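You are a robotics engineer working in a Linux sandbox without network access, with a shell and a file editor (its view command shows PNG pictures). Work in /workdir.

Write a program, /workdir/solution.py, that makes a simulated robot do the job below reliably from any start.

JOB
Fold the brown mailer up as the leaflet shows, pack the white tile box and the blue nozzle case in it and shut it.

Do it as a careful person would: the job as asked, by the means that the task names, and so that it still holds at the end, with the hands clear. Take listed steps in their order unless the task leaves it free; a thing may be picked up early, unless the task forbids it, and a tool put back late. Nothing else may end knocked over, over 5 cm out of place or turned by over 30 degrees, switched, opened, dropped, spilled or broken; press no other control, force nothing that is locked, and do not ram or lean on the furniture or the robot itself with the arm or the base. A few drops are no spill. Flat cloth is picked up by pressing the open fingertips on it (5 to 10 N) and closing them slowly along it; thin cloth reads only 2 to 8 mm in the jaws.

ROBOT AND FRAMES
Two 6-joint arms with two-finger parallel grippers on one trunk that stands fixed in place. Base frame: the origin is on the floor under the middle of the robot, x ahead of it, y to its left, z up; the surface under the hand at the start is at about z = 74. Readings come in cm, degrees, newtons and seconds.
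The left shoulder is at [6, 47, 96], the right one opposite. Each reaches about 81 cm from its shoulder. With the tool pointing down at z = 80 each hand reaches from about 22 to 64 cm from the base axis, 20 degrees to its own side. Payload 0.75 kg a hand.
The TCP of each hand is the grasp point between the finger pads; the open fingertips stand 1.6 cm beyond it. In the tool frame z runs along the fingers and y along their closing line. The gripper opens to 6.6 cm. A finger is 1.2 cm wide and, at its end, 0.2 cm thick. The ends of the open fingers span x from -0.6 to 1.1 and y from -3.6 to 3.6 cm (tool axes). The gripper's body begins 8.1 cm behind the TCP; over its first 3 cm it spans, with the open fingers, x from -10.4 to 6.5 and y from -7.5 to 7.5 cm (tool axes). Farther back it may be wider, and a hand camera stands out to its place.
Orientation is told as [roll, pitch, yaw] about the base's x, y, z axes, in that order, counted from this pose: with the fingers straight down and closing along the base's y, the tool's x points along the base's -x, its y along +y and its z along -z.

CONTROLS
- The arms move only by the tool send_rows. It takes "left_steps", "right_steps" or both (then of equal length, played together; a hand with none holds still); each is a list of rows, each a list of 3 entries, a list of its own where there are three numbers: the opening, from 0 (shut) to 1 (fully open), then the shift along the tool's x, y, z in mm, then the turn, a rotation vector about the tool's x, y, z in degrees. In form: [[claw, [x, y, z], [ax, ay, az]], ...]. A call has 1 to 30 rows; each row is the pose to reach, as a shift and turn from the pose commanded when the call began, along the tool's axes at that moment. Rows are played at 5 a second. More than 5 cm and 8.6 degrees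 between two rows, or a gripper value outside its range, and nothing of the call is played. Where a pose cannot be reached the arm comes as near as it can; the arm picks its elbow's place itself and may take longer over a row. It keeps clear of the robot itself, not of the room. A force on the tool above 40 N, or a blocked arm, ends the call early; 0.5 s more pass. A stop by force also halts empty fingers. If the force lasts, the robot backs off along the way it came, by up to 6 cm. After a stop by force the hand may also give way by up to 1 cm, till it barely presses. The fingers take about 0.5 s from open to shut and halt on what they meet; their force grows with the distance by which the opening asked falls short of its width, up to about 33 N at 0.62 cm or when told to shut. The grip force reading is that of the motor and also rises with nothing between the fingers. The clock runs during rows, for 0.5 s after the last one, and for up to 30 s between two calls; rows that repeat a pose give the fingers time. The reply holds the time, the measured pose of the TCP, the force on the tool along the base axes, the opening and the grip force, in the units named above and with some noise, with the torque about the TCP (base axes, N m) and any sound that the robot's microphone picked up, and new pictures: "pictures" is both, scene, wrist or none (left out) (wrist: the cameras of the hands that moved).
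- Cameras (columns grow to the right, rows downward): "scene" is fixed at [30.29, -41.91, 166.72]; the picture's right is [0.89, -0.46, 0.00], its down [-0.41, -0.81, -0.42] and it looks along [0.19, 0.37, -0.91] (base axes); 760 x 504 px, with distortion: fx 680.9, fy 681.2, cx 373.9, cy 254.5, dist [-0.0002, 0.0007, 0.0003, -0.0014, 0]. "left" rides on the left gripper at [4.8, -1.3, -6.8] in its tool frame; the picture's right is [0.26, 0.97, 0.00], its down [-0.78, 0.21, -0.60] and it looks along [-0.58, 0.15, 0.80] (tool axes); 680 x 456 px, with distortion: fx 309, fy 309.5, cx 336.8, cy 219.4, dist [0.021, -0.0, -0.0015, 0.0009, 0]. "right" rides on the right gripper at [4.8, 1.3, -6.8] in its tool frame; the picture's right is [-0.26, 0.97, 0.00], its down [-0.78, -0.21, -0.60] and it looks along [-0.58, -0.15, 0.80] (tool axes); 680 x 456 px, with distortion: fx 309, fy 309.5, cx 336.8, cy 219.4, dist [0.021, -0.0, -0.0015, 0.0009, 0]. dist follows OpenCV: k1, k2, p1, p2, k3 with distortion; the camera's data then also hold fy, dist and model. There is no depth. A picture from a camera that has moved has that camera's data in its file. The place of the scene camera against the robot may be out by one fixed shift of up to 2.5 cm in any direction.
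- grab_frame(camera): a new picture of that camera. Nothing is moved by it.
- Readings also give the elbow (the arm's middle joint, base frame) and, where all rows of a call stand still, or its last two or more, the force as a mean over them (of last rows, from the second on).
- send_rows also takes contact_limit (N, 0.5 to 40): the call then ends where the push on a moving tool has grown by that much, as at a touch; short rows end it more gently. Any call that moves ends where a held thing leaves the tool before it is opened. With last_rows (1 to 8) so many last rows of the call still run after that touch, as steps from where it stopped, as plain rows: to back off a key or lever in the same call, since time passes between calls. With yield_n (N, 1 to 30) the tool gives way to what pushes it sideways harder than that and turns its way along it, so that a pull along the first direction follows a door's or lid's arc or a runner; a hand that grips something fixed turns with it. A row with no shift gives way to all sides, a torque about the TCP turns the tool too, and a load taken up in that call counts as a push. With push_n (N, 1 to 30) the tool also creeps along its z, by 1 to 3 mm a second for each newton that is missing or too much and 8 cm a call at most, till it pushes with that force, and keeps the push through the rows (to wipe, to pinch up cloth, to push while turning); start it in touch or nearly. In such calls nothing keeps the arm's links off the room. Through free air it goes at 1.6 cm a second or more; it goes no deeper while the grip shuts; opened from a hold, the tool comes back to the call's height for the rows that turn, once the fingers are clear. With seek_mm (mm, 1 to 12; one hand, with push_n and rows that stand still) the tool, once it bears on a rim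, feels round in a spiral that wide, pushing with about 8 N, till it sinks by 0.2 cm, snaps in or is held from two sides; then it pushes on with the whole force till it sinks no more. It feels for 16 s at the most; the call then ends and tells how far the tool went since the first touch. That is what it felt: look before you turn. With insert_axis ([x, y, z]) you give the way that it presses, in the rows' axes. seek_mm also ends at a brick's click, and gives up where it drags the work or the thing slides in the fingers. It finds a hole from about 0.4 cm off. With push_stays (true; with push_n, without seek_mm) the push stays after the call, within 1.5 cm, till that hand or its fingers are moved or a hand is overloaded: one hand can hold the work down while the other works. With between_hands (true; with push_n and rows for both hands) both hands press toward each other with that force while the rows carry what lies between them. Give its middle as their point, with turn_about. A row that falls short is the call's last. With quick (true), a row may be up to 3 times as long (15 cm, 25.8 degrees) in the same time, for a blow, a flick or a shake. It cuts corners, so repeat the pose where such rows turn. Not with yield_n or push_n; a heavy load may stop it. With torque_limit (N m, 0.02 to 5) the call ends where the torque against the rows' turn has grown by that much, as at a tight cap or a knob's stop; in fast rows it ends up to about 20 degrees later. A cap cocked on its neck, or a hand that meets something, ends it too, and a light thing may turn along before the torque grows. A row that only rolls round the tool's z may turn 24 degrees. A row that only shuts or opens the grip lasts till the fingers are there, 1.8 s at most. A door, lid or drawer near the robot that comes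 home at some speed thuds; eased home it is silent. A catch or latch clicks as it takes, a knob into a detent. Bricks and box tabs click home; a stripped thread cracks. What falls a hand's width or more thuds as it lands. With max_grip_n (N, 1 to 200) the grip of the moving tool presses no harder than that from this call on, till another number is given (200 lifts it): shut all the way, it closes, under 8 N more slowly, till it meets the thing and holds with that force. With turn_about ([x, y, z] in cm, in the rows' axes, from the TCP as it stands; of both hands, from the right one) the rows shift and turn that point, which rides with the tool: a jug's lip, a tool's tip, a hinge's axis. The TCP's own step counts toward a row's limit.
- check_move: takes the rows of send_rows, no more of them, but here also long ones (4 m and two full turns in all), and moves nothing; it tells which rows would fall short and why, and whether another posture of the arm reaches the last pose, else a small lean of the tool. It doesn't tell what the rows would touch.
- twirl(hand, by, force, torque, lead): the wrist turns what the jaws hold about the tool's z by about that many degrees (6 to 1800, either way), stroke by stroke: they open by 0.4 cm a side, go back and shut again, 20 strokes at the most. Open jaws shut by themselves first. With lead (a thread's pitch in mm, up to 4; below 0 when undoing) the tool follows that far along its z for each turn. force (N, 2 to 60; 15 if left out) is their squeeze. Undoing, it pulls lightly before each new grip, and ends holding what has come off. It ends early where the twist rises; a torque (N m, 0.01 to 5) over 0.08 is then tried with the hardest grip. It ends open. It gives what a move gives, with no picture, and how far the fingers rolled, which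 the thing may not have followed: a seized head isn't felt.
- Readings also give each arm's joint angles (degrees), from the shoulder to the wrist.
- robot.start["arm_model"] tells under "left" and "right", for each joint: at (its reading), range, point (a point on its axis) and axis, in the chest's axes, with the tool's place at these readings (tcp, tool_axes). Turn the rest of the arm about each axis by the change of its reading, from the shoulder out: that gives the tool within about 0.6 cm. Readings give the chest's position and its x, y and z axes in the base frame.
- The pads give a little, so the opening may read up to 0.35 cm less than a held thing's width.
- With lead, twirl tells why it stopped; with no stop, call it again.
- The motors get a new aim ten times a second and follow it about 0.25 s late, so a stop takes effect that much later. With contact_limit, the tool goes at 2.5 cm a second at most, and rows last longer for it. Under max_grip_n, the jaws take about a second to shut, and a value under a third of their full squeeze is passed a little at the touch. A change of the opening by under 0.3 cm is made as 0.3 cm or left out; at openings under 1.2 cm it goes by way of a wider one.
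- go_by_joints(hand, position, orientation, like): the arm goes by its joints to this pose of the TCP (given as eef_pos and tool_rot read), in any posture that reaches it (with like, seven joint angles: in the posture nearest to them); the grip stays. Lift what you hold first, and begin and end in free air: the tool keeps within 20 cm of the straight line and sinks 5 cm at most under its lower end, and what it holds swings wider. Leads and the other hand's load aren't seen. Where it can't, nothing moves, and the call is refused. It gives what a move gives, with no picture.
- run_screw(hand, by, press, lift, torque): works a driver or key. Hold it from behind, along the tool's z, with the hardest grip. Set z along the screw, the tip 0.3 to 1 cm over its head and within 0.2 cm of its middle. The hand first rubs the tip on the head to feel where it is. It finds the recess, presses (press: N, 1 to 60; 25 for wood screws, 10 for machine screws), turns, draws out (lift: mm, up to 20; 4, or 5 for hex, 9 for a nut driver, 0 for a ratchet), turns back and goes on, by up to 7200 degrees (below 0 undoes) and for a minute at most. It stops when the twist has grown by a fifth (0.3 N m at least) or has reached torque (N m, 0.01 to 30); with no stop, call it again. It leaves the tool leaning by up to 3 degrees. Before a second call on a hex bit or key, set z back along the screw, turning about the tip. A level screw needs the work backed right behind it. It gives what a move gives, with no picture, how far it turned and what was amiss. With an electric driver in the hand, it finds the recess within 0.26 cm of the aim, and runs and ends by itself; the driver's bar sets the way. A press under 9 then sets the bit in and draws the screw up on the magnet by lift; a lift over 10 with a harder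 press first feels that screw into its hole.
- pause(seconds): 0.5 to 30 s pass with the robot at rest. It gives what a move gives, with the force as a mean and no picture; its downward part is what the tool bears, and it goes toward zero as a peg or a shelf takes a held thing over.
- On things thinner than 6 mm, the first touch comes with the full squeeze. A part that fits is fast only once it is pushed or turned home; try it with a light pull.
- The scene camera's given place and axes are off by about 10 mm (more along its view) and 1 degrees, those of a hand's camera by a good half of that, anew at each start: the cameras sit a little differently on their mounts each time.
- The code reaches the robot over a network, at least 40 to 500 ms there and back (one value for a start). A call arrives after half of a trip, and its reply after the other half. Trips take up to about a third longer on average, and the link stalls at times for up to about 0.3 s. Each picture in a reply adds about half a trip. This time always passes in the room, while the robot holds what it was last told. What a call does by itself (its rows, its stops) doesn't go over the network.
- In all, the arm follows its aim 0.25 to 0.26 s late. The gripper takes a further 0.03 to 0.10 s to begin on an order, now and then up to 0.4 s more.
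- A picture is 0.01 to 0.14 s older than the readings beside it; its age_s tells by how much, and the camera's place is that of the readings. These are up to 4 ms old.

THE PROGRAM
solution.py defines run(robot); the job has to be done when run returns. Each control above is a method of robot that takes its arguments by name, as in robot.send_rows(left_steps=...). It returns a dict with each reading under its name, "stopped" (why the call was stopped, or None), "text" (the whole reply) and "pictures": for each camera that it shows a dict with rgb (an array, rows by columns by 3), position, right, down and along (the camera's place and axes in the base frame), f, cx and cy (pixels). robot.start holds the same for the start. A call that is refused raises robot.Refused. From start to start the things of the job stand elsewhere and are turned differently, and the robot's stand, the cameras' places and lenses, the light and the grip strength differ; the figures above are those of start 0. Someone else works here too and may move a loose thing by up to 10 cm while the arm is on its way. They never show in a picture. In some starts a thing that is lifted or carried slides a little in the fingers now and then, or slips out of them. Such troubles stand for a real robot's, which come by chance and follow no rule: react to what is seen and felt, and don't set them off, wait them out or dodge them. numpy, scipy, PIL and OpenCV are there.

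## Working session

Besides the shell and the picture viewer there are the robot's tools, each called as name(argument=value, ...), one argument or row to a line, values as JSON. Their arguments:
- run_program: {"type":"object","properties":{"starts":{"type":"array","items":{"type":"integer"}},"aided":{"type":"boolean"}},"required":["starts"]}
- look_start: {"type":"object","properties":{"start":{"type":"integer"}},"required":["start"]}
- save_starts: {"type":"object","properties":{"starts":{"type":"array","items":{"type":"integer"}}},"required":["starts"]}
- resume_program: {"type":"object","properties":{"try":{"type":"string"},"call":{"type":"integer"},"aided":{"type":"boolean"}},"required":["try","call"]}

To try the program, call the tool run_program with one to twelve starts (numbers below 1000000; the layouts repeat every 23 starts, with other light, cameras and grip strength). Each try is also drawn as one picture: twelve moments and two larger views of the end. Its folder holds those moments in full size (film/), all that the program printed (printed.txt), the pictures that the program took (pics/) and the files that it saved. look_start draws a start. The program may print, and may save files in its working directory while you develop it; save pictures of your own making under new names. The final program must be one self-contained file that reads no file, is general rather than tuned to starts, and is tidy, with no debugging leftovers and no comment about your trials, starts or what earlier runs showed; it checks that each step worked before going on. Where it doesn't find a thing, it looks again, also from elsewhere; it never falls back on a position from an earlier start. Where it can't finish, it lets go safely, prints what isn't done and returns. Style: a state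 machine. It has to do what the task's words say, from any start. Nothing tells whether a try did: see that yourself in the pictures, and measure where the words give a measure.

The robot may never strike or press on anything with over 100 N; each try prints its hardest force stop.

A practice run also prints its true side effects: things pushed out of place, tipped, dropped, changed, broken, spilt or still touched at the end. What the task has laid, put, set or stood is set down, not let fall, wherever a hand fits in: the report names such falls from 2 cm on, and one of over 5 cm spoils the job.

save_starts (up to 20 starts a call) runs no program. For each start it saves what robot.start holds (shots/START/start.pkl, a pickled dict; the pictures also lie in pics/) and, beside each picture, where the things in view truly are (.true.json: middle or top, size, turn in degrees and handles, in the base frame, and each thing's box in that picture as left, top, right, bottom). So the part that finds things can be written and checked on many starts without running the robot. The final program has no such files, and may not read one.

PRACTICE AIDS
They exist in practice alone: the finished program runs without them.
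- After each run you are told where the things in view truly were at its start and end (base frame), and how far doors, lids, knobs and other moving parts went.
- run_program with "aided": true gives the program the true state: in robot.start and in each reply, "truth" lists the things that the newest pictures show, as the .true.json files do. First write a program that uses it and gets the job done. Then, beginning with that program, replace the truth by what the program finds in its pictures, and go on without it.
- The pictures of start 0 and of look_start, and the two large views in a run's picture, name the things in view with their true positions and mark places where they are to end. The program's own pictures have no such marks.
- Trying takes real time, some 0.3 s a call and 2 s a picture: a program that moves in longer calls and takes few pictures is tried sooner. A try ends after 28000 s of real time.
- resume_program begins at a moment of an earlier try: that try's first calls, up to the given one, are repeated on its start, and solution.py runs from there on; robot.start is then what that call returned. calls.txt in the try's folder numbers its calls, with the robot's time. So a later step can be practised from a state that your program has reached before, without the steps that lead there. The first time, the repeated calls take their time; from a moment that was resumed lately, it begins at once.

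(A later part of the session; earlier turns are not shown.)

```bash
cd /workdir; cat src/c_vision.py src/d_cameras.py
```

```text
# ------------------------------------------------------------------ vision

CARD_WARMTH = .125


def disc(radius):
    return cv2.getStructuringElement(cv2.MORPH_ELLIPSE, (2 * int(radius) + 1,) * 2)


def grid(middle, reach, step, height):
    """Points of a level square, rows along x and columns along y."""
    span = np.arange(-round(reach / step), round(reach / step) + 1) * step
    x, y = np.meshgrid(middle[0] + span, middle[1] + span, indexing="ij")
    return np.stack([x, y, np.full_like(x, height)], -1)


class View:
    """A picture freed of distortion, sorted into card, table and neither, with its camera's pose."""

    def __init__(self, picture, position, axes, play):
        self.position, self.axes, self.play = position, axes, play
        self.focal, self.middle = vec(picture["f"], picture["fy"]), vec(picture["cx"], picture["cy"])
        lens = np.vstack([np.c_[np.diag(self.focal), self.middle], EZ])
        rgb = cv2.undistort(picture["rgb"], lens, np.array(picture["dist"], float))
        red, green, blue = cv2.split(cv2.GaussianBlur(rgb.astype(np.float32), (0, 0), .8))
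        total = red + green + blue + 20
        warmth, greenness = (red - blue) / total, (2 * green - red - blue) / total
        counts = np.histogram(warmth[total > 270], 50, (-.05, -.05 + 2 * CARD_WARMTH))[0]
        cast = -.05 + CARD_WARMTH * (np.argmax(np.convolve(counts[:25] + counts[25:], [1, 2, 1], "same")) + .5) / 25
        self.brown = (warmth - np.float32(cast)) / np.float32(CARD_WARMTH)
        neutral = (np.abs(self.brown) < .3) & (total > 270)
        lit = neutral | (np.abs(self.brown - 1) < .3)
        self.light = total / np.float32(np.percentile((total * (1 + .35 * self.brown))[lit], 85) if lit.any() else 500)
        self.green = greenness - np.float32(np.median(greenness[lit]) if lit.any() else 0)
        self.card = (self.brown > .5) & (self.light > .25)
        self.table = (np.abs(self.brown) < .3) & (self.light > .55)
        self.votes = self.card.astype(np.float32) - self.table
        self.edges, self.normals = self.trace()

    def trace(self):
        """Points on the border between card and table, and the border's outward normals."""
        card = cv2.morphologyEx(self.card.astype(np.uint8), cv2.MORPH_OPEN, disc(1))
        beside_table = cv2.dilate(cv2.erode(self.table.astype(np.uint8), disc(1)), disc(4))
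        rows, columns = np.nonzero((card > cv2.erode(card, disc(1))) & (beside_table > 0))
        smooth = cv2.GaussianBlur(self.brown, (0, 0), 1.2)
        slope = np.stack([cv2.Sobel(smooth, cv2.CV_32F, *order)[rows, columns] for order in ((1, 0), (0, 1))], 1)
        normals = -slope / (np.linalg.norm(slope, axis=1, keepdims=True) + 1e-9)
        points, across = np.c_[columns, rows], np.linspace(-2.5, 3.5, 13)
        if len(points):
            profile = self.sample(self.brown, points[:, None] + normals[:, None] * across[:, None])
            share = np.clip(profile / np.maximum(profile[:, :1], .6), 0, 1)
            points = points + normals * (across[0] + .5 * share.sum(1, keepdims=True) - .25)
        return points[::2], normals[::2]

    def moved(self, change):
        other = copy.copy(self)
        other.position, other.axes = self.position + change[:3], rot(change[3:]) @ self.axes
        return other

    def project(self, points):
        """Pixels and depths of points; what lies behind the camera falls outside the picture."""
        seen = (points - self.position) @ self.axes
        depth = seen[..., 2:]
        return np.where(depth > 1, seen[..., :2] / np.maximum(depth, 1) * self.focal + self.middle, -9), depth[..., 0]

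    @staticmethod
    def sample(image, pixels):
        return cv2.remap(image.astype(np.float32), pixels.astype(np.float32), None, cv2.INTER_LINEAR)

    def at(self, image, points):
        return self.sample(image, self.project(points)[0])

    def scale(self, point):
        """Pixels to the centimetre at a point."""
        return self.focal[0] / max(norm(point - self.position), 15)

    def silhouette(self, polygons):
        mask = np.zeros(self.card.shape, np.uint8)
        for polygon in polygons:
            seen = (polygon - self.position) @ self.axes
            if seen[:, 2].min() < 1:
                kept = []
                for a, b in zip(seen, np.roll(seen, -1, 0)):
                    if a[2] >= 1:
                        kept.append(a)
                    if (a[2] >= 1) != (b[2] >= 1):
                        kept.append(a + (b - a) * (1 - a[2]) / (b[2] - a[2]))
                seen = np.reshape(kept, (-1, 3))
            if len(seen):
                pixels = seen[:, :2] / seen[:, 2:] * self.focal + self.middle
                cv2.fillPoly(mask, [np.round(8 * pixels).astype(np.int32)], 1, shift=3)
        return mask


def sample_outlines():
    """Evenly spaced points on every panel's outline: panel number, point, direction and outward normal."""
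    samples = []
    for number, corners in enumerate(CORNERS):
        following = np.roll(corners, -1, 0)
        winding = np.sign(np.cross(corners, following)[:, 2].sum())
        for a, b in zip(corners, following):
            count = round(norm(b - a) / .3)
            samples += [(number, a + (b - a) * (i + .5) / count, unit(b - a), winding * np.cross(unit(b - a), EZ))
                        for i in range(count)]
    return [np.array(column) for column in zip(*samples)]


def lineage(name):
    return [name] + lineage(PANELS[name].parent) if name else []


CREASES = list(PANELS)[1:]
CORNERS = [np.array([(x, y, CARD / 2) for x, y in panel.outline]) for panel in PANELS.values()]
OWNER, POINTS, ALONG, OUTWARD = sample_outlines()
MOVED_BY = np.array([[crease in lineage(name) for crease in CREASES] for name in PANELS])


class Mailer:
    """What is known of the mailer: its pose, its crease angles and how uncertain each angle is."""

    def __init__(self, origin, yaw):
        self.origin, self.axes = origin, rot(yaw * EZ)
        self.angles = dict.fromkeys(CREASES, 0.0)
        self.doubt = dict.fromkeys(CREASES, .01)

    def __getitem__(self, crease):
        return self.angles[crease]

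    @property
    def yaw(self):
        return heading(self.axes[:, 0])

    def expect(self, crease, angle, doubt):
        self.angles[crease], self.doubt[crease] = angle, doubt

    def changed(self, change):
        """A copy that is shifted, turned and folded by this much."""
        other = copy.copy(self)
        other.origin, other.axes = self.origin + change[:3], rot(change[3:6]) @ self.axes
        other.angles = {crease: self[crease] + more for crease, more in zip(CREASES, change[6:])}
        return other

    def poses(self):
        return [(self.axes @ R, self.axes @ t + self.origin) for R, t in fold(self.angles).values()]

    def polygons(self):
        return [corners @ R.T + t for corners, (R, t) in zip(CORNERS, self.poses())]

    def cover(self, views):
        """Square centimetres of card less those of table that the model covers in the pictures."""
        polygons = self.polygons()
        return sum(view.votes[view.silhouette(polygons) > 0].sum() / view.scale(self.origin) ** 2 for view in views)

    def misfit(self, view):
        """Square centimetres of table well inside the model's outline and of card well outside it."""
        mask, scale = view.silhouette(self.polygons()), view.scale(self.origin)
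        inside = cv2.distanceTransform(mask, cv2.DIST_L2, 3) / scale
        outside = cv2.distanceTransform(1 - mask, cv2.DIST_L2, 3) / scale
        pieces = cv2.connectedComponents(cv2.erode(view.card.astype(np.uint8), disc(1)))[1]
        joined = np.isin(pieces, pieces[(mask > 0) & (pieces > 0)])
        return (np.sum(view.table & (inside > .5)) + np.sum(joined & (outside > .6) & (outside < 6))) / scale ** 2

    def search(self, view, reach, turn):
        """Slide and turn the outline over a picture to where it fits best. Tells the share of it that is seen."""
        step, size = .5, 30
        ground = grid(self.origin, reach + size, step, self.origin[2])
        votes = view.at(view.votes, ground)
        fits = []
        for angle in np.arange(-turn, turn + 1, 3):
            shape = np.zeros((2 * round(size / step) + 1,) * 2, np.uint8)
            for polygon in self.changed(np.r_[ZERO, angle * EZ, np.zeros(len(CREASES))]).polygons():
                rays = polygon - view.position
                shadow = view.position + rays * (self.origin[2] - view.position[2]) / rays[:, 2:] - self.origin
                cv2.fillPoly(shape, [np.round(8 * (shadow[:, 1::-1] + size) / step).astype(np.int32)], 1, shift=3)
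            scores = cv2.matchTemplate(votes, 2 * shape.astype(np.float32) - cv2.dilate(shape, disc(4)), cv2.TM_CCORR)
            place = np.unravel_index(scores.argmax(), scores.shape)
            fits.append((scores[place] / (2 * shape.sum()), angle, *(np.array(place) * step - reach)))
        share, angle, x, y = max(fits)
        self.origin, self.axes = self.origin + vec(x, y, 0), rot(angle * EZ) @ self.axes
        return share

    def scan(self, views):
        """Try each uncertain crease over its likely range and keep the angle that explains the pictures best."""
        change = np.zeros(6 + len(CREASES))
        loose = [(6 + i, self.doubt[crease]) for i, crease in enumerate(CREASES) if self.doubt[crease] > 9]
        for index, doubt in loose * 2:
            def merit(more):
                change[index] = more
                return self.changed(change).cover(views) - (more / doubt) ** 2
            change[index] = max(np.linspace(-3, 3, 19) * doubt, key=merit)
        return change

    def residuals(self, view, gate):
        """How far the border in a picture lies from the model's outline, with slopes and weights."""
        poses = self.poses()
        R, t = (np.array(part)[OWNER] for part in zip(*poses))
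        points, along, outward = (np.einsum("nij,nj->ni", R, v) for v in (POINTS, ALONG, OUTWARD))
        points += t
        normals = np.cross(points - view.position, along)
        normals *= np.sign(np.sum(normals * outward, 1, keepdims=True)) / np.linalg.norm(normals, axis=1, keepdims=True)
        points += R[:, :, 2] * np.sign(np.sum(normals * R[:, :, 2], 1, keepdims=True)) * CARD / 2
        pixels, depth = view.project(points)
        free = view.at(1 - view.silhouette(self.polygons()), (points + .35 * normals)[None])[0] > .9
        shown = np.flatnonzero(free & (depth > 3))
        if not len(shown) or not len(view.edges):
            return np.zeros(0), np.zeros((0, 12 + len(CREASES))), np.zeros(0)
        flat = (normals[shown] @ view.axes)[:, :2]
        flat /= np.linalg.norm(flat, axis=1, keepdims=True) + 1e-9
        reach = (gate + .15) * view.scale(self.origin) + 1
        distance, nearest = cKDTree(np.c_[pixels[shown], flat * reach]).query(np.c_[view.edges, view.normals * reach])
        matched, i = distance < reach, shown[nearest[distance < reach]]
        P, n, size = points[i], normals[i], depth[i] / view.focal[0]
        rays = np.c_[(view.edges[matched] - view.middle) / view.focal, np.ones(len(i))] @ view.axes.T * depth[i, None]
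        miss = np.sum(n * (P - view.position - rays), 1)
        creases = [np.cross(P - Q @ (panel.hinge + EZ * CARD / 2) - s, n) @ (Q @ np.cross(panel.out, EZ))
                   for panel, (Q, s) in list(zip(PANELS.values(), poses))[1:]]
        slopes = np.c_[n, np.radians(np.cross(P - self.origin, n)), np.radians(creases).T * MOVED_BY[OWNER[i]],
                       -n, -np.radians(np.cross(rays, n))]
        noise = np.maximum(.04 + .3 * size, gate / 6)
        return miss, slopes, size / noise ** 2 / (1 + (3 * miss / gate) ** 2)

    def adjust(self, views, pose_doubt, start=None):
        """Fit pose, creases and cameras to the borders in the pictures. Gives their changes and the information."""
        own = 6 + len(CREASES)
        prior = np.concatenate([pose_doubt, list(self.doubt.values())] + [view.play for view in views]) ** -2.0
        change = np.zeros(len(prior))
        if start is not None:
            change[:own] = start
        for gate in (3, 2.2, 1.6, 1.2, .9, .7, .5, .4, .3, .3, .3):
            information, pull = np.diag(prior), -prior * change
            for k, view in enumerate(views):
                used = np.r_[:own, own + 6 * k:own + 6 * k + 6]
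                miss, slopes, weights = self.changed(change).residuals(view.moved(change[used[own:]]), gate)
                information[np.ix_(used, used)] += slopes.T * weights @ slopes
                pull[used] -= slopes.T * weights @ miss
            change += np.linalg.solve(information, pull)
        return change, information

    def observe(self, views, shift, turn):
        """The mailer as the pictures show it, if it has moved by about this shift and turn."""
        pose_doubt = vec(shift, shift, .03, .5, .5, turn)
        start = self.scan(views)
        if start.any():
            moved = self.adjust(views, pose_doubt, start)[0]
            start = np.r_[moved[:6], self.changed(np.r_[moved[:6], 0 * start[6:]]).scan(views)[6:]]
        change, information = self.adjust(views, pose_doubt, start)
        seen = self.changed(change)
        seen.doubt = dict(zip(CREASES, np.sqrt(np.diag(np.linalg.inv(information)))[6:]))
        seen.origin[2], seen.axes = self.origin[2], rot(seen.yaw * EZ)
        return seen


# ------------------------------------------------------------------ things

Thing = namedtuple("Thing", "name length width height")
Place = namedtuple("Place", "p yaw")
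TILES, NOZZLES = Thing("tile box", 7, 4.5, 1.7), Thing("nozzle case", 6, 4, 1.8)


def find_thing(thing, view, middle, reach, base):
    """Places within reach of a point where the thing is seen lying at this height, nearest first.

    The tile box is known by the green stripe beside its print, the nozzle case by its label in a blue frame."""
    step = .1 if reach > 15 else .05
    plane = grid(middle, reach + 4, step, base + thing.height)
    if thing is TILES:
        mark, size = view.at(view.green, plane) > .14, (7, .87)
    else:
        mark, size = view.at(view.brown, plane) < -1.1, (4.85, 2.85)
    outlines, nesting = cv2.findContours(mark.astype(np.uint8), cv2.RETR_CCOMP, cv2.CHAIN_APPROX_SIMPLE)
    places = []
    for i, outline in enumerate(outlines):
        a, b, c, d = plane[0, 0] * [1, 1, 0] + np.c_[cv2.boxPoints(cv2.minAreaRect(outline))[:, ::-1] * step, [0] * 4]
        long, short = sorted((b - a, c - b), key=norm, reverse=True)
        is_hole, filled = nesting[0, i, 3] >= 0, cv2.contourArea(outline) * step ** 2 > .6 * size[0] * size[1]
        if is_hole != (thing is NOZZLES) or not filled or max(abs(norm(long) - size[0]), abs(norm(short) - size[1])) > .6:
            continue
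        p, along = (a + c) / 2 + base * EZ, unit(long)
        if thing is TILES:
            across = np.cross(EZ, along)
            band = p + thing.height * EZ + np.linspace(-2.8, 2.8, 57)[:, None, None] * along
            ink = [np.abs(np.diff(view.at(view.light, band + np.linspace(.9, 3.3, 13)[:, None] * s * across), axis=0))
                   for s in (1, -1)]
            p = p + across * (thing.width - size[1]) / 2 * np.sign(np.median(ink[0]) - np.median(ink[1]))
        if norm((p - middle)[:2]) < reach:
            places.append(Place(p, heading(along)))
    return sorted(places, key=lambda place: norm(place.p - middle))


# ----------------------------------------------------------------- cameras

# A camera's pose as it follows from the flat blank, had that lain exactly where it was thought to lie.
Sighting = namedtuple("Sighting", "camera joints blank position axes weight")
ARM_DOUBT = np.r_[[1.5] * 3, [2.5] * 3, [.6] * 3, [.7] * 3, [.5] * 3, [.7] * 3]
SCENE_DOUBT = vec(1.3, 1.3, 1.8, 1, 1, 1)


def camera_pose(picture):
    axes = np.stack([picture[name] for name in ("right", "down", "along")], 1)
    return np.array(picture["position"], float), Rotation.from_matrix(axes).as_matrix()


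class Cameras:
    """Takes views, and calibrates cameras and arms against the flat blank."""

    def __init__(self, rig):
        pictures = rig.robot.start["pictures"]
        self.rig = rig
        self.scene, self.scene_errors = camera_pose(pictures["scene"]), np.zeros(6)
        self.mounts = {}
        for hand, arm in rig.arms.items():
            (p, R), (position, axes) = arm.chain(arm.measured)[:2], camera_pose(pictures[hand])
            self.mounts[hand] = R.T @ (position - p), R.T @ axes
        self.sightings, self.blanks = [], []

    def pose(self, camera, joints, errors=None):
        if camera == "scene":
            e = self.scene_errors if errors is None else errors
            return self.scene[0] + e[:3], rot(e[3:]) @ self.scene[1]
        arm, (shift, turn) = self.rig.arms[camera], self.mounts[camera]
        e = arm.errors if errors is None else errors
        p, R = arm.true_tcp(joints, e)
        return p + R @ (shift + e[6:9]), R @ rot(e[9:12]) @ turn

    def view(self, camera):
        picture = self.rig.call("grab_frame", camera=camera)["pictures"][camera]
        joints, play = None, vec(.02, .02, .02, .02, .02, .02)
        if camera != "scene":
            arm, (shift, turn), (position, axes) = self.rig.arms[camera], self.mounts[camera], camera_pose(picture)
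            joints = arm.invert(position - axes @ turn.T @ shift, axes @ turn.T, arm.measured)[0]
            play = vec(.1, .1, .1, .3, .3, .3) * (1 + norm(arm.force) / 4)
        view = View(picture, *self.pose(camera, joints), play)
        view.camera, view.joints = camera, joints
        return view

    def key(self, hand, R, target, distance):
        """The key from which a hand's camera sees a point just beyond the fingers."""
        shift, turn = self.mounts[hand]
        return Key(target - distance * R @ turn @ vec(0, -sin(10), cos(10)) + R @ (TIP * EZ - shift), R, 1)

    def start_series(self, mailer):
        """The sightings that follow are of the blank lying still about here."""
        self.blanks.append(vec(*mailer.origin[:2], mailer.yaw))

    def sight(self, view):
        """Note how a view shows the flat blank. Tells whether it does so well."""
        x, y, yaw = self.blanks[-1]
        blank = Mailer(vec(x, y, TABLE), yaw)
        share = blank.search(view, 7, 6)
        view.play = vec(3, 3, 3, 5, 5, 5)
        change, information = blank.adjust([view], np.full(6, 1e-3))
        view = view.moved(change[-6:])
        if share < .15 or blank.misfit(view) > 5:
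            return False
        floor = vec(.05, .05, .05, .15, .15, .15) * (.1 if view.camera == "scene" else 1)
        spread = np.linalg.inv(information)[-6:, -6:] + np.diag(floor ** 2)
        weight = np.linalg.cholesky(np.linalg.inv(spread)).T @ np.kron(np.eye(2), blank.axes)
        self.sightings.append(Sighting(view.camera, view.joints, len(self.blanks) - 1,
                                       blank.axes.T @ (view.position - blank.origin), blank.axes.T @ view.axes, weight))
        return True

    def calibrate(self):
        """Fit the errors of arms and cameras and the blank's poses to all sightings. Gives the blank as it lies."""
        parts = {"left": slice(0, 18), "right": slice(18, 36), "scene": slice(36, 42)}
        doubt = np.r_[ARM_DOUBT, ARM_DOUBT, SCENE_DOUBT]

        def misses(x):
            rows = []
            for s in self.sightings:
                (p, R), blank = self.pose(s.camera, s.joints, x[parts[s.camera]]), x[42:].reshape(-1, 3)[s.blank]
                back = rot(-blank[2] * EZ)
                miss = s.weight @ np.r_[back @ (p - vec(*blank[:2], TABLE)) - s.position, rotvec(back @ R @ s.axes.T)]
                rows.append(miss)
            return np.array(rows)

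        x = np.r_[self.rig.arms["left"].errors, self.rig.arms["right"].errors, self.scene_errors, np.ravel(self.blanks)]
        trust = np.ones((len(self.sightings), 1))
        for _ in range(3):
            x = least_squares(lambda x: np.r_[np.ravel(misses(x) * trust), x[:42] / doubt], x, max_nfev=3).x
            trust = (1 + np.mean(misses(x) ** 2, 1, keepdims=True) / 3) ** -.5
        self.misses = misses(x)
        for hand, arm in self.rig.arms.items():
            arm.errors = x[parts[hand]]
        self.scene_errors, self.blanks = x[parts["scene"]], list(x[42:].reshape(-1, 3))
        return Mailer(vec(*self.blanks[-1][:2], TABLE), self.blanks[-1][2])


class TableMap:
    """How far points lie from the table's edge and from anything that stands on it, the job's things aside."""

    MIDDLE, REACH, STEP = vec(45, 0), 70, .5

    def __init__(self, scenes, blank, places):
        ground = grid(self.MIDDLE, self.REACH, self.STEP, TABLE)
        bare = scenes[0].at(cv2.dilate(scenes[0].silhouette(blank.polygons()), disc(4)), ground) > .5
        for view in scenes:
            even = cv2.morphologyEx(cv2.GaussianBlur(view.light, (0, 0), .7), cv2.MORPH_GRADIENT, disc(1)) < .05
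            bare |= view.at(view.table & even, ground) > .7
        for place in places:
            bare |= np.linalg.norm(ground - place.p, axis=2) < 6
        bare = cv2.medianBlur(bare.astype(np.uint8), 3)
        pieces = cv2.connectedComponents(cv2.morphologyEx(bare, cv2.MORPH_OPEN, disc(2.5 / self.STEP)))[1]
        table = (pieces == pieces[self.cells(blank.origin)]).astype(np.uint8)
        self.distance = self.STEP * (cv2.distanceTransform(table, cv2.DIST_L2, 3) - cv2.distanceTransform(1 - table, cv2.DIST_L2, 3))

    def cells(self, points):
        index = np.round((points[..., :2] - self.MIDDLE + self.REACH) / self.STEP).astype(int)
        return tuple(np.clip(index, 0, round(2 * self.REACH / self.STEP)).T)

    def __call__(self, points):
        return self.distance[self.cells(points)]
```

```bash
cd /workdir; cat src/e_bench.py
```

```text
# -------------------------------------------------------------------- keys
# Where a hand has to be to work on a panel, in the mailer's frame.

def leaning(angle, R):
    """Tool axes with the wrist swung toward the lid."""
    return rot(angle * EY) @ R


def wall_key(hand, angle=90, grip=0, press=0, height=3.7, tilt=0, y=4.8):
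    """The fingers astride the front wall; a tilt raises the far side of the mailer."""
    s = SIDE[hand]
    edge, tilted = 8.33 * s * EY, rot(-s * tilt * EX)
    p = vec(-4.64, y * s, CARD / 2) + rot((angle - 90) * EY) @ (height * EZ)
    return Key(edge + tilted @ (p - edge), tilted @ leaning(max(angle, 83) - 90, aim(hand, 0, 70, 180)), grip, -press * EZ)


def wing_pose(hand, back, lid, wing):
    return fold({"back": back, "lid": lid, hand + " wing": wing})[hand + " wing"]


def wing_key(hand, back, slope, wing, grip, force=ZERO, x=14.5, y=9):
    """The fingers astride a wing, from its tip. Slope is the lid's angle to the table."""
    R, t = wing_pose(hand, back, slope - back, wing)
    return Key(R @ vec(x, SIDE[hand] * y, CARD / 2) + t, tool(-SIDE[hand] * R[:, 1], -R[:, 0]), grip, force)


def flap_key(hand, outer, top, inner, elevation, grip, along, gap=.1):
    """The upper finger against the outside of an inner side wall."""
    s = SIDE[hand]
    angles = {hand + " outer": outer, hand + " top": top, hand + " inner": inner}
    p = spot(angles, hand + " inner", 0, s * (15.1 + along), -gap)[0]
    return finger_key(p, aim(hand, 0, elevation, -90), grip, vec(0, -s * sin(elevation), cos(elevation)))


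def tuck_key(hand, lid, tuck, grip=0, force=ZERO, y=5.2):
    """The fingers astride the tuck flap, from its end."""
    R, t = fold({"back": 90, "lid": lid, "tuck": tuck})["tuck"]
    return pad_key(R @ vec(22.6, SIDE[hand] * y, CARD / 2) + t, tool(-SIDE[hand] * R[:, 1], R[:, 0]), grip, force)


def backstop_key(hand, gap=0, rise=0, push=0):
    """Two open fingers behind the back wall."""
    R = aim(hand, 0, 56, -90)
    R = rot(21 * R[:, 1] * np.sign(R[1, 1])) @ R
    return Key(vec(4.8 + gap, .6 * SIDE[hand], 4 + rise) - R[:, 0], R, .8, -push * EX)


def guide_key(hand, lid, tuck, lean, grip, gap=0, force=ZERO):
    """The open hand over the lid's edge with its front finger on the tuck flap."""
    p = spot({"back": 90, "lid": lid, "tuck": tuck}, "tuck", 23.9, .8 * SIDE[hand], -gap)[0]
    return finger_key(p + .2 * EZ, leaning(-lean, aim(hand, 0, 66, 180)), grip, -EX, force)


def guide_force(lid, tuck):
    """The force on the tuck flap that balances the springs of both creases."""
    tuck_moment, lid_moment = (.25 * m for m in (min(tuck - 48, .415 * tuck + 7), .415 * lid + 7))
    across = max(0, tuck_moment / 4.2)
    along = (across * (4.2 + 8.95 * cos(tuck)) - lid_moment) / (8.95 * sin(tuck))
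    a = lid + tuck
    return (across * vec(-cos(a), 0, -sin(a)) + along * vec(sin(a), 0, -cos(a))) * [.5, 1, .7]


def lid_key(hand, lid, lean, grip, press):
    """The open hand over the lid's edge with its rear finger on the lid."""
    p = spot({"back": 90, "lid": lid}, "lid", 14.85, .8 * SIDE[hand])[0]
    return finger_key(p + .2 * EZ, leaning(-lean, aim(hand, 0, 66, 180)), grip, EX, -press * EZ)


def thing_key(hand, place, height, grip):
    """The fingers astride a thing, in the base frame."""
    yaw = wrap(place.yaw + 40 * SIDE[hand], 180) - 40 * SIDE[hand]
    return pad_key(place.p + height * EZ, rot(yaw * EZ) @ leaning(-10, tool(-EZ, -EX)), grip)


# ------------------------------------------------------------------- bench

GRASP_HEIGHT = .4
# Where the hands wait, by turns, while the table is searched.
LOOKOUTS = ((28, 32), (44, 32), (34, 16))


class Bench(Rig):
    """Keeps track of the mailer and the things, and has the skills that several steps share."""

    def __init__(self, robot):
        super().__init__(robot)
        self.cameras = Cameras(self)
        self.mailer = None
        self.places = {}
        self.workplace = None
        self.holder = None
        self.grip_frame = None

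    # Looking

    def adopt(self, mailer):
        self.mailer, self.origin, self.axes = mailer, mailer.origin, mailer.axes

    def look(self, *hands, shift=.6, turn=3):
        """Update the mailer from the scene camera and these hands' cameras. Tells how far it has moved."""
        views = [self.cameras.view(camera) for camera in ("scene", *hands)]
        known, creep = self.mailer, 3
        known.doubt = {crease: np.hypot(doubt, creep) if doubt > .1 else doubt for crease, doubt in known.doubt.items()}
        seen = known.observe(views, shift, turn)
        if max(map(seen.misfit, views)) > 6:
            moved = copy.copy(known)
            moved.search(views[0], 14, 30)
            moved.doubt = {crease: max(doubt, 12) if doubt > .1 else doubt for crease, doubt in known.doubt.items()}
            seen = max(seen, moved.observe(views, 1, 4), key=lambda mailer: mailer.cover(views))
        require(seen.misfit(views[0]) < 40, "the mailer does not look as it should")
        seen.doubt = {crease: np.clip(doubt, 1, 8) if known.doubt[crease] > .1 else .01 for crease, doubt in seen.doubt.items()}
        self.adopt(seen)
        return norm(seen.origin - known.origin) + abs(wrap(seen.yaw - known.yaw)) / 6

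    def vantage(self, hand):
        """The key from which a hand sees the mailer from the side."""
        return self.cameras.key(hand, aim(hand, 40, 52, -90), vec(3, 2 * SIDE[hand], 4), 29)

    def inspect(self, *hands):
        self.travel({hand: [self.vantage(hand)] for hand in hands})
        return self.look(*hands)

    def stand_back(self, x, y):
        self.travel({hand: [self.from_base(Key(vec(x, y * s, TABLE + 26), aim(hand, 0, 78, -90), 1))]
                     for hand, s in SIDE.items()})

    # Holding the mailer

    def pinch(self, hand, key, force=30):
        """Shut the fingers at a key, and make sure that there is card between them."""
        self.go({hand: [key]}, dwell=2, max_grip_n=force)
        require(self.arms[hand].width > .1, "the fingers missed the card")

    def press_base(self, hand, x, y, R):
        """Hold the mailer down with the shut fingertips."""
        tip = vec(x, y, CARD + max(0, -R[2, 0]))
        self.go({hand: [Key(tip + 3 * EZ, R, 0)]}, step=3.5)
        self.go({hand: [Key(tip + .9 * EZ, R, 0), Key(tip, R, 0), Key(tip, R, 0, -17 * EZ)]}, step=1.2)

    def braced(self, hand, keys):
        """Paths for both hands, with the other one bearing what this one pushes sideways."""
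        still = self.key(OTHER[hand])
        return {hand: keys, OTHER[hand]: [still._replace(force=vec(*-.9 * key.force[:2], still.force[2])) for key in keys]}

    def held(self, *arguments, **options):
        """A wall key for the hand that holds the mailer, which goes by where it took hold."""
        key, (origin, axes) = wall_key(self.holder, *arguments, **options), self.grip_frame
        return self.from_base(key._replace(p=origin + axes @ key.p, R=axes @ key.R))

    def pinch_wall(self, hand, angle):
        self.pinch(hand, wall_key(hand, angle), 25)
        self.go({hand: [wall_key(hand, angle, press=4), wall_key(hand, press=10)]})
        self.mailer.expect("front", 90, 1)
        self.leave_wall()
        self.holder, self.grip_frame = hand, (self.origin, self.axes)

    def take_wall(self, hand):
        """Hold the mailer by its front wall with this hand alone, and slide it back if it has strayed."""
        if self.holder != hand:
            for _ in range(3):
                angle = np.clip(self.mailer["front"], 60, 90)
                self.travel({hand: [wall_key(hand, angle, .5, height=9.5)]})
                if self.look() < 1:
                    break
            self.go({hand: [wall_key(hand, angle, .5, height=8), wall_key(hand, angle, .5), wall_key(hand, angle, .2)]}, step=1.5)
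            self.pinch_wall(hand, angle)
        if self.strayed() > 2:
            origin, axes = self.grip_frame
            turn = self.workplace.axes @ self.axes.T
            self.go({hand: [self.held(press=1)]})
            self.grip_frame = self.workplace.origin + turn @ (origin - self.origin), turn @ axes
            self.go({hand: [self.held(press=1), self.held(press=10)]}, turn=3)
            self.adopt(self.mailer.changed(np.r_[self.workplace.origin - self.origin, rotvec(turn), np.zeros(len(CREASES))]))
            self.look()

    def leave_wall(self, angle=90):
        if self.holder:
            hand = self.holder
            self.go({hand: [self.held(angle), self.held(angle, .4)]}, dwell=2)
            self.go({hand: [self.held(angle, .4, height=8.5), self.held(angle, .4, height=10, y=10)]}, step=2)
            self.holder = None

    def strayed(self):
        return norm(self.origin - self.workplace.origin) + abs(wrap(self.mailer.yaw - self.workplace.yaw)) / 4

    def withdraw(self, hand):
        """Let go of whatever a hand holds and draw it out the way its fingers point."""
        self.arms[hand].reset()
        key = self.key(hand)._replace(grip=min(1, (self.arms[hand].width + 1) / 6.6))
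        back = -key.R[:, 2] * np.clip(20 - key.p[2], 0, 6)
        self.go({hand: [key]}, dwell=2)
        self.go({hand: [shifted(key, back), shifted(key, back + max(0, 12 - (key.p + back)[2]) * EZ)]}, step=1.5)

    # Handling the things

    def spot_thing(self, thing, cameras, middle, reach, base=TABLE):
        for camera in cameras:
            for place in find_thing(thing, self.cameras.view(camera), middle, reach, base):
                if 15 < place.p[0] < 72:
                    return place
        return None

    def find(self, thing):
        """Search the table for a thing, with the hands here and there."""
        for lookout in LOOKOUTS:
            self.stand_back(*lookout)
            self.places[thing] = self.spot_thing(thing, ("scene", *SIDE), vec(42, 0, TABLE), 62)
            if self.places[thing]:
                return
        raise Trouble(f"the {thing.name} is not to be seen")

    def reaches(self, hand, place):
        return all(self.posture(hand, self.from_base(thing_key(hand, place, height, 1))) is not None for height in (0, 12))

    def pull_nearer(self, hand, thing):
        """Slide a thing that lies too far off toward the shoulder, with the fingertips on top of it."""
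        top = self.places[thing].p + thing.height * EZ
        away = (top - self.arms[hand].shoulder) * [1, 1, 0]
        for lean in (22, 32, 42):
            key = self.from_base(pad_key(top, rot(heading(away) * EZ) @ leaning(-lean, tool(-EZ, -EX))))
            if self.posture(hand, shifted(key, 6 * EZ)) is not None:
                break
        self.travel({hand: [shifted(key, 6 * EZ)]})
        pull = -self.axes.T @ unit(away)
        pressed = key._replace(force=-4 * EZ + pull)
        self.go({hand: [shifted(key, 1.5 * EZ), key, pressed, shifted(pressed, pull * max(3, norm(away) - 56))]})
        self.lift(hand, 6 * EZ)

    def pick(self, thing):
        """Take a thing by its long sides, looking again on the way down. Gives the hand that holds it."""
        for _ in range(5):
            if not self.places.get(thing):
                self.find(thing)
            place = self.places[thing]
            hand = "left" if place.p[1] > self.workplace.origin[1] else "right"
            if not self.reaches(hand, place):
                self.pull_nearer(hand, thing)
                self.places[thing] = None
                continue
            self.travel({hand: [self.from_base(thing_key(hand, place, 12, 1))]})
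            for height in (6, 3.5, GRASP_HEIGHT):
                seen = self.places[thing] = self.spot_thing(thing, (hand, "scene"), place.p, 14)
                if not seen or norm(seen.p - place.p) > (3 if height > 5 else 1) or not self.reaches(hand, seen):
                    self.lift(hand, max(0, 12 - self.key(hand).p[2]) * EZ)
                    break
                place = Place(seen.p, seen.yaw)
                key = self.from_base(thing_key(hand, place, height, 1))
                self.go({hand: [shifted(key, 2.5 * EZ), key]}, step=1.2 if height < 1 else 2)
                if height == 3.5:
                    self.settle(hand)
            else:
                self.places[thing] = None
                require(self.at(hand)[2] < 1.2, f"a finger came down on the {thing.name}")
                self.go({hand: [key._replace(grip=0)]}, dwell=2, max_grip_n=12)
                self.check_grip(hand, thing)
                return hand
        raise Trouble(f"the {thing.name} could not be picked up")

    def check_grip(self, hand, thing):
        require(abs(self.arms[hand].width - thing.width) < .6, f"the {thing.name} is not in the hand")

    def set_down(self, hand, thing, key):
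        """Lower a thing that hangs over its place, allowing for how it sits in the fingers."""
        self.check_grip(hand, thing)
        p, R = self.arms[hand].tip(self.arms[hand].measured)
        between = p + .45 * R[:, 0]
        seen = self.spot_thing(thing, (hand,), between, 3, between[2] - GRASP_HEIGHT)
        if seen:
            key = shifted(key, self.axes.T @ (between - seen.p) * [1, 1, 0])
        self.go({hand: [key._replace(p=vec(*key.p[:2], self.key(hand).p[2]))]})
        self.settle(hand)
        self.go({hand: [shifted(key, 1.5 * EZ)]}, step=1.5)
        self.go({hand: [key]}, step=.5, dwell=1)
        opened = key._replace(grip=(thing.width + .7) / 6.6)
        self.go({hand: [opened]}, dwell=2)
        self.go({hand: [shifted(opened, 11 * EZ)]}, step=2)
        self.places[thing] = self.spot_thing(thing, (hand, "scene"), self.origin + self.axes @ key.p, 8)
        require(self.places[thing], f"the {thing.name} is not where it was put")
```

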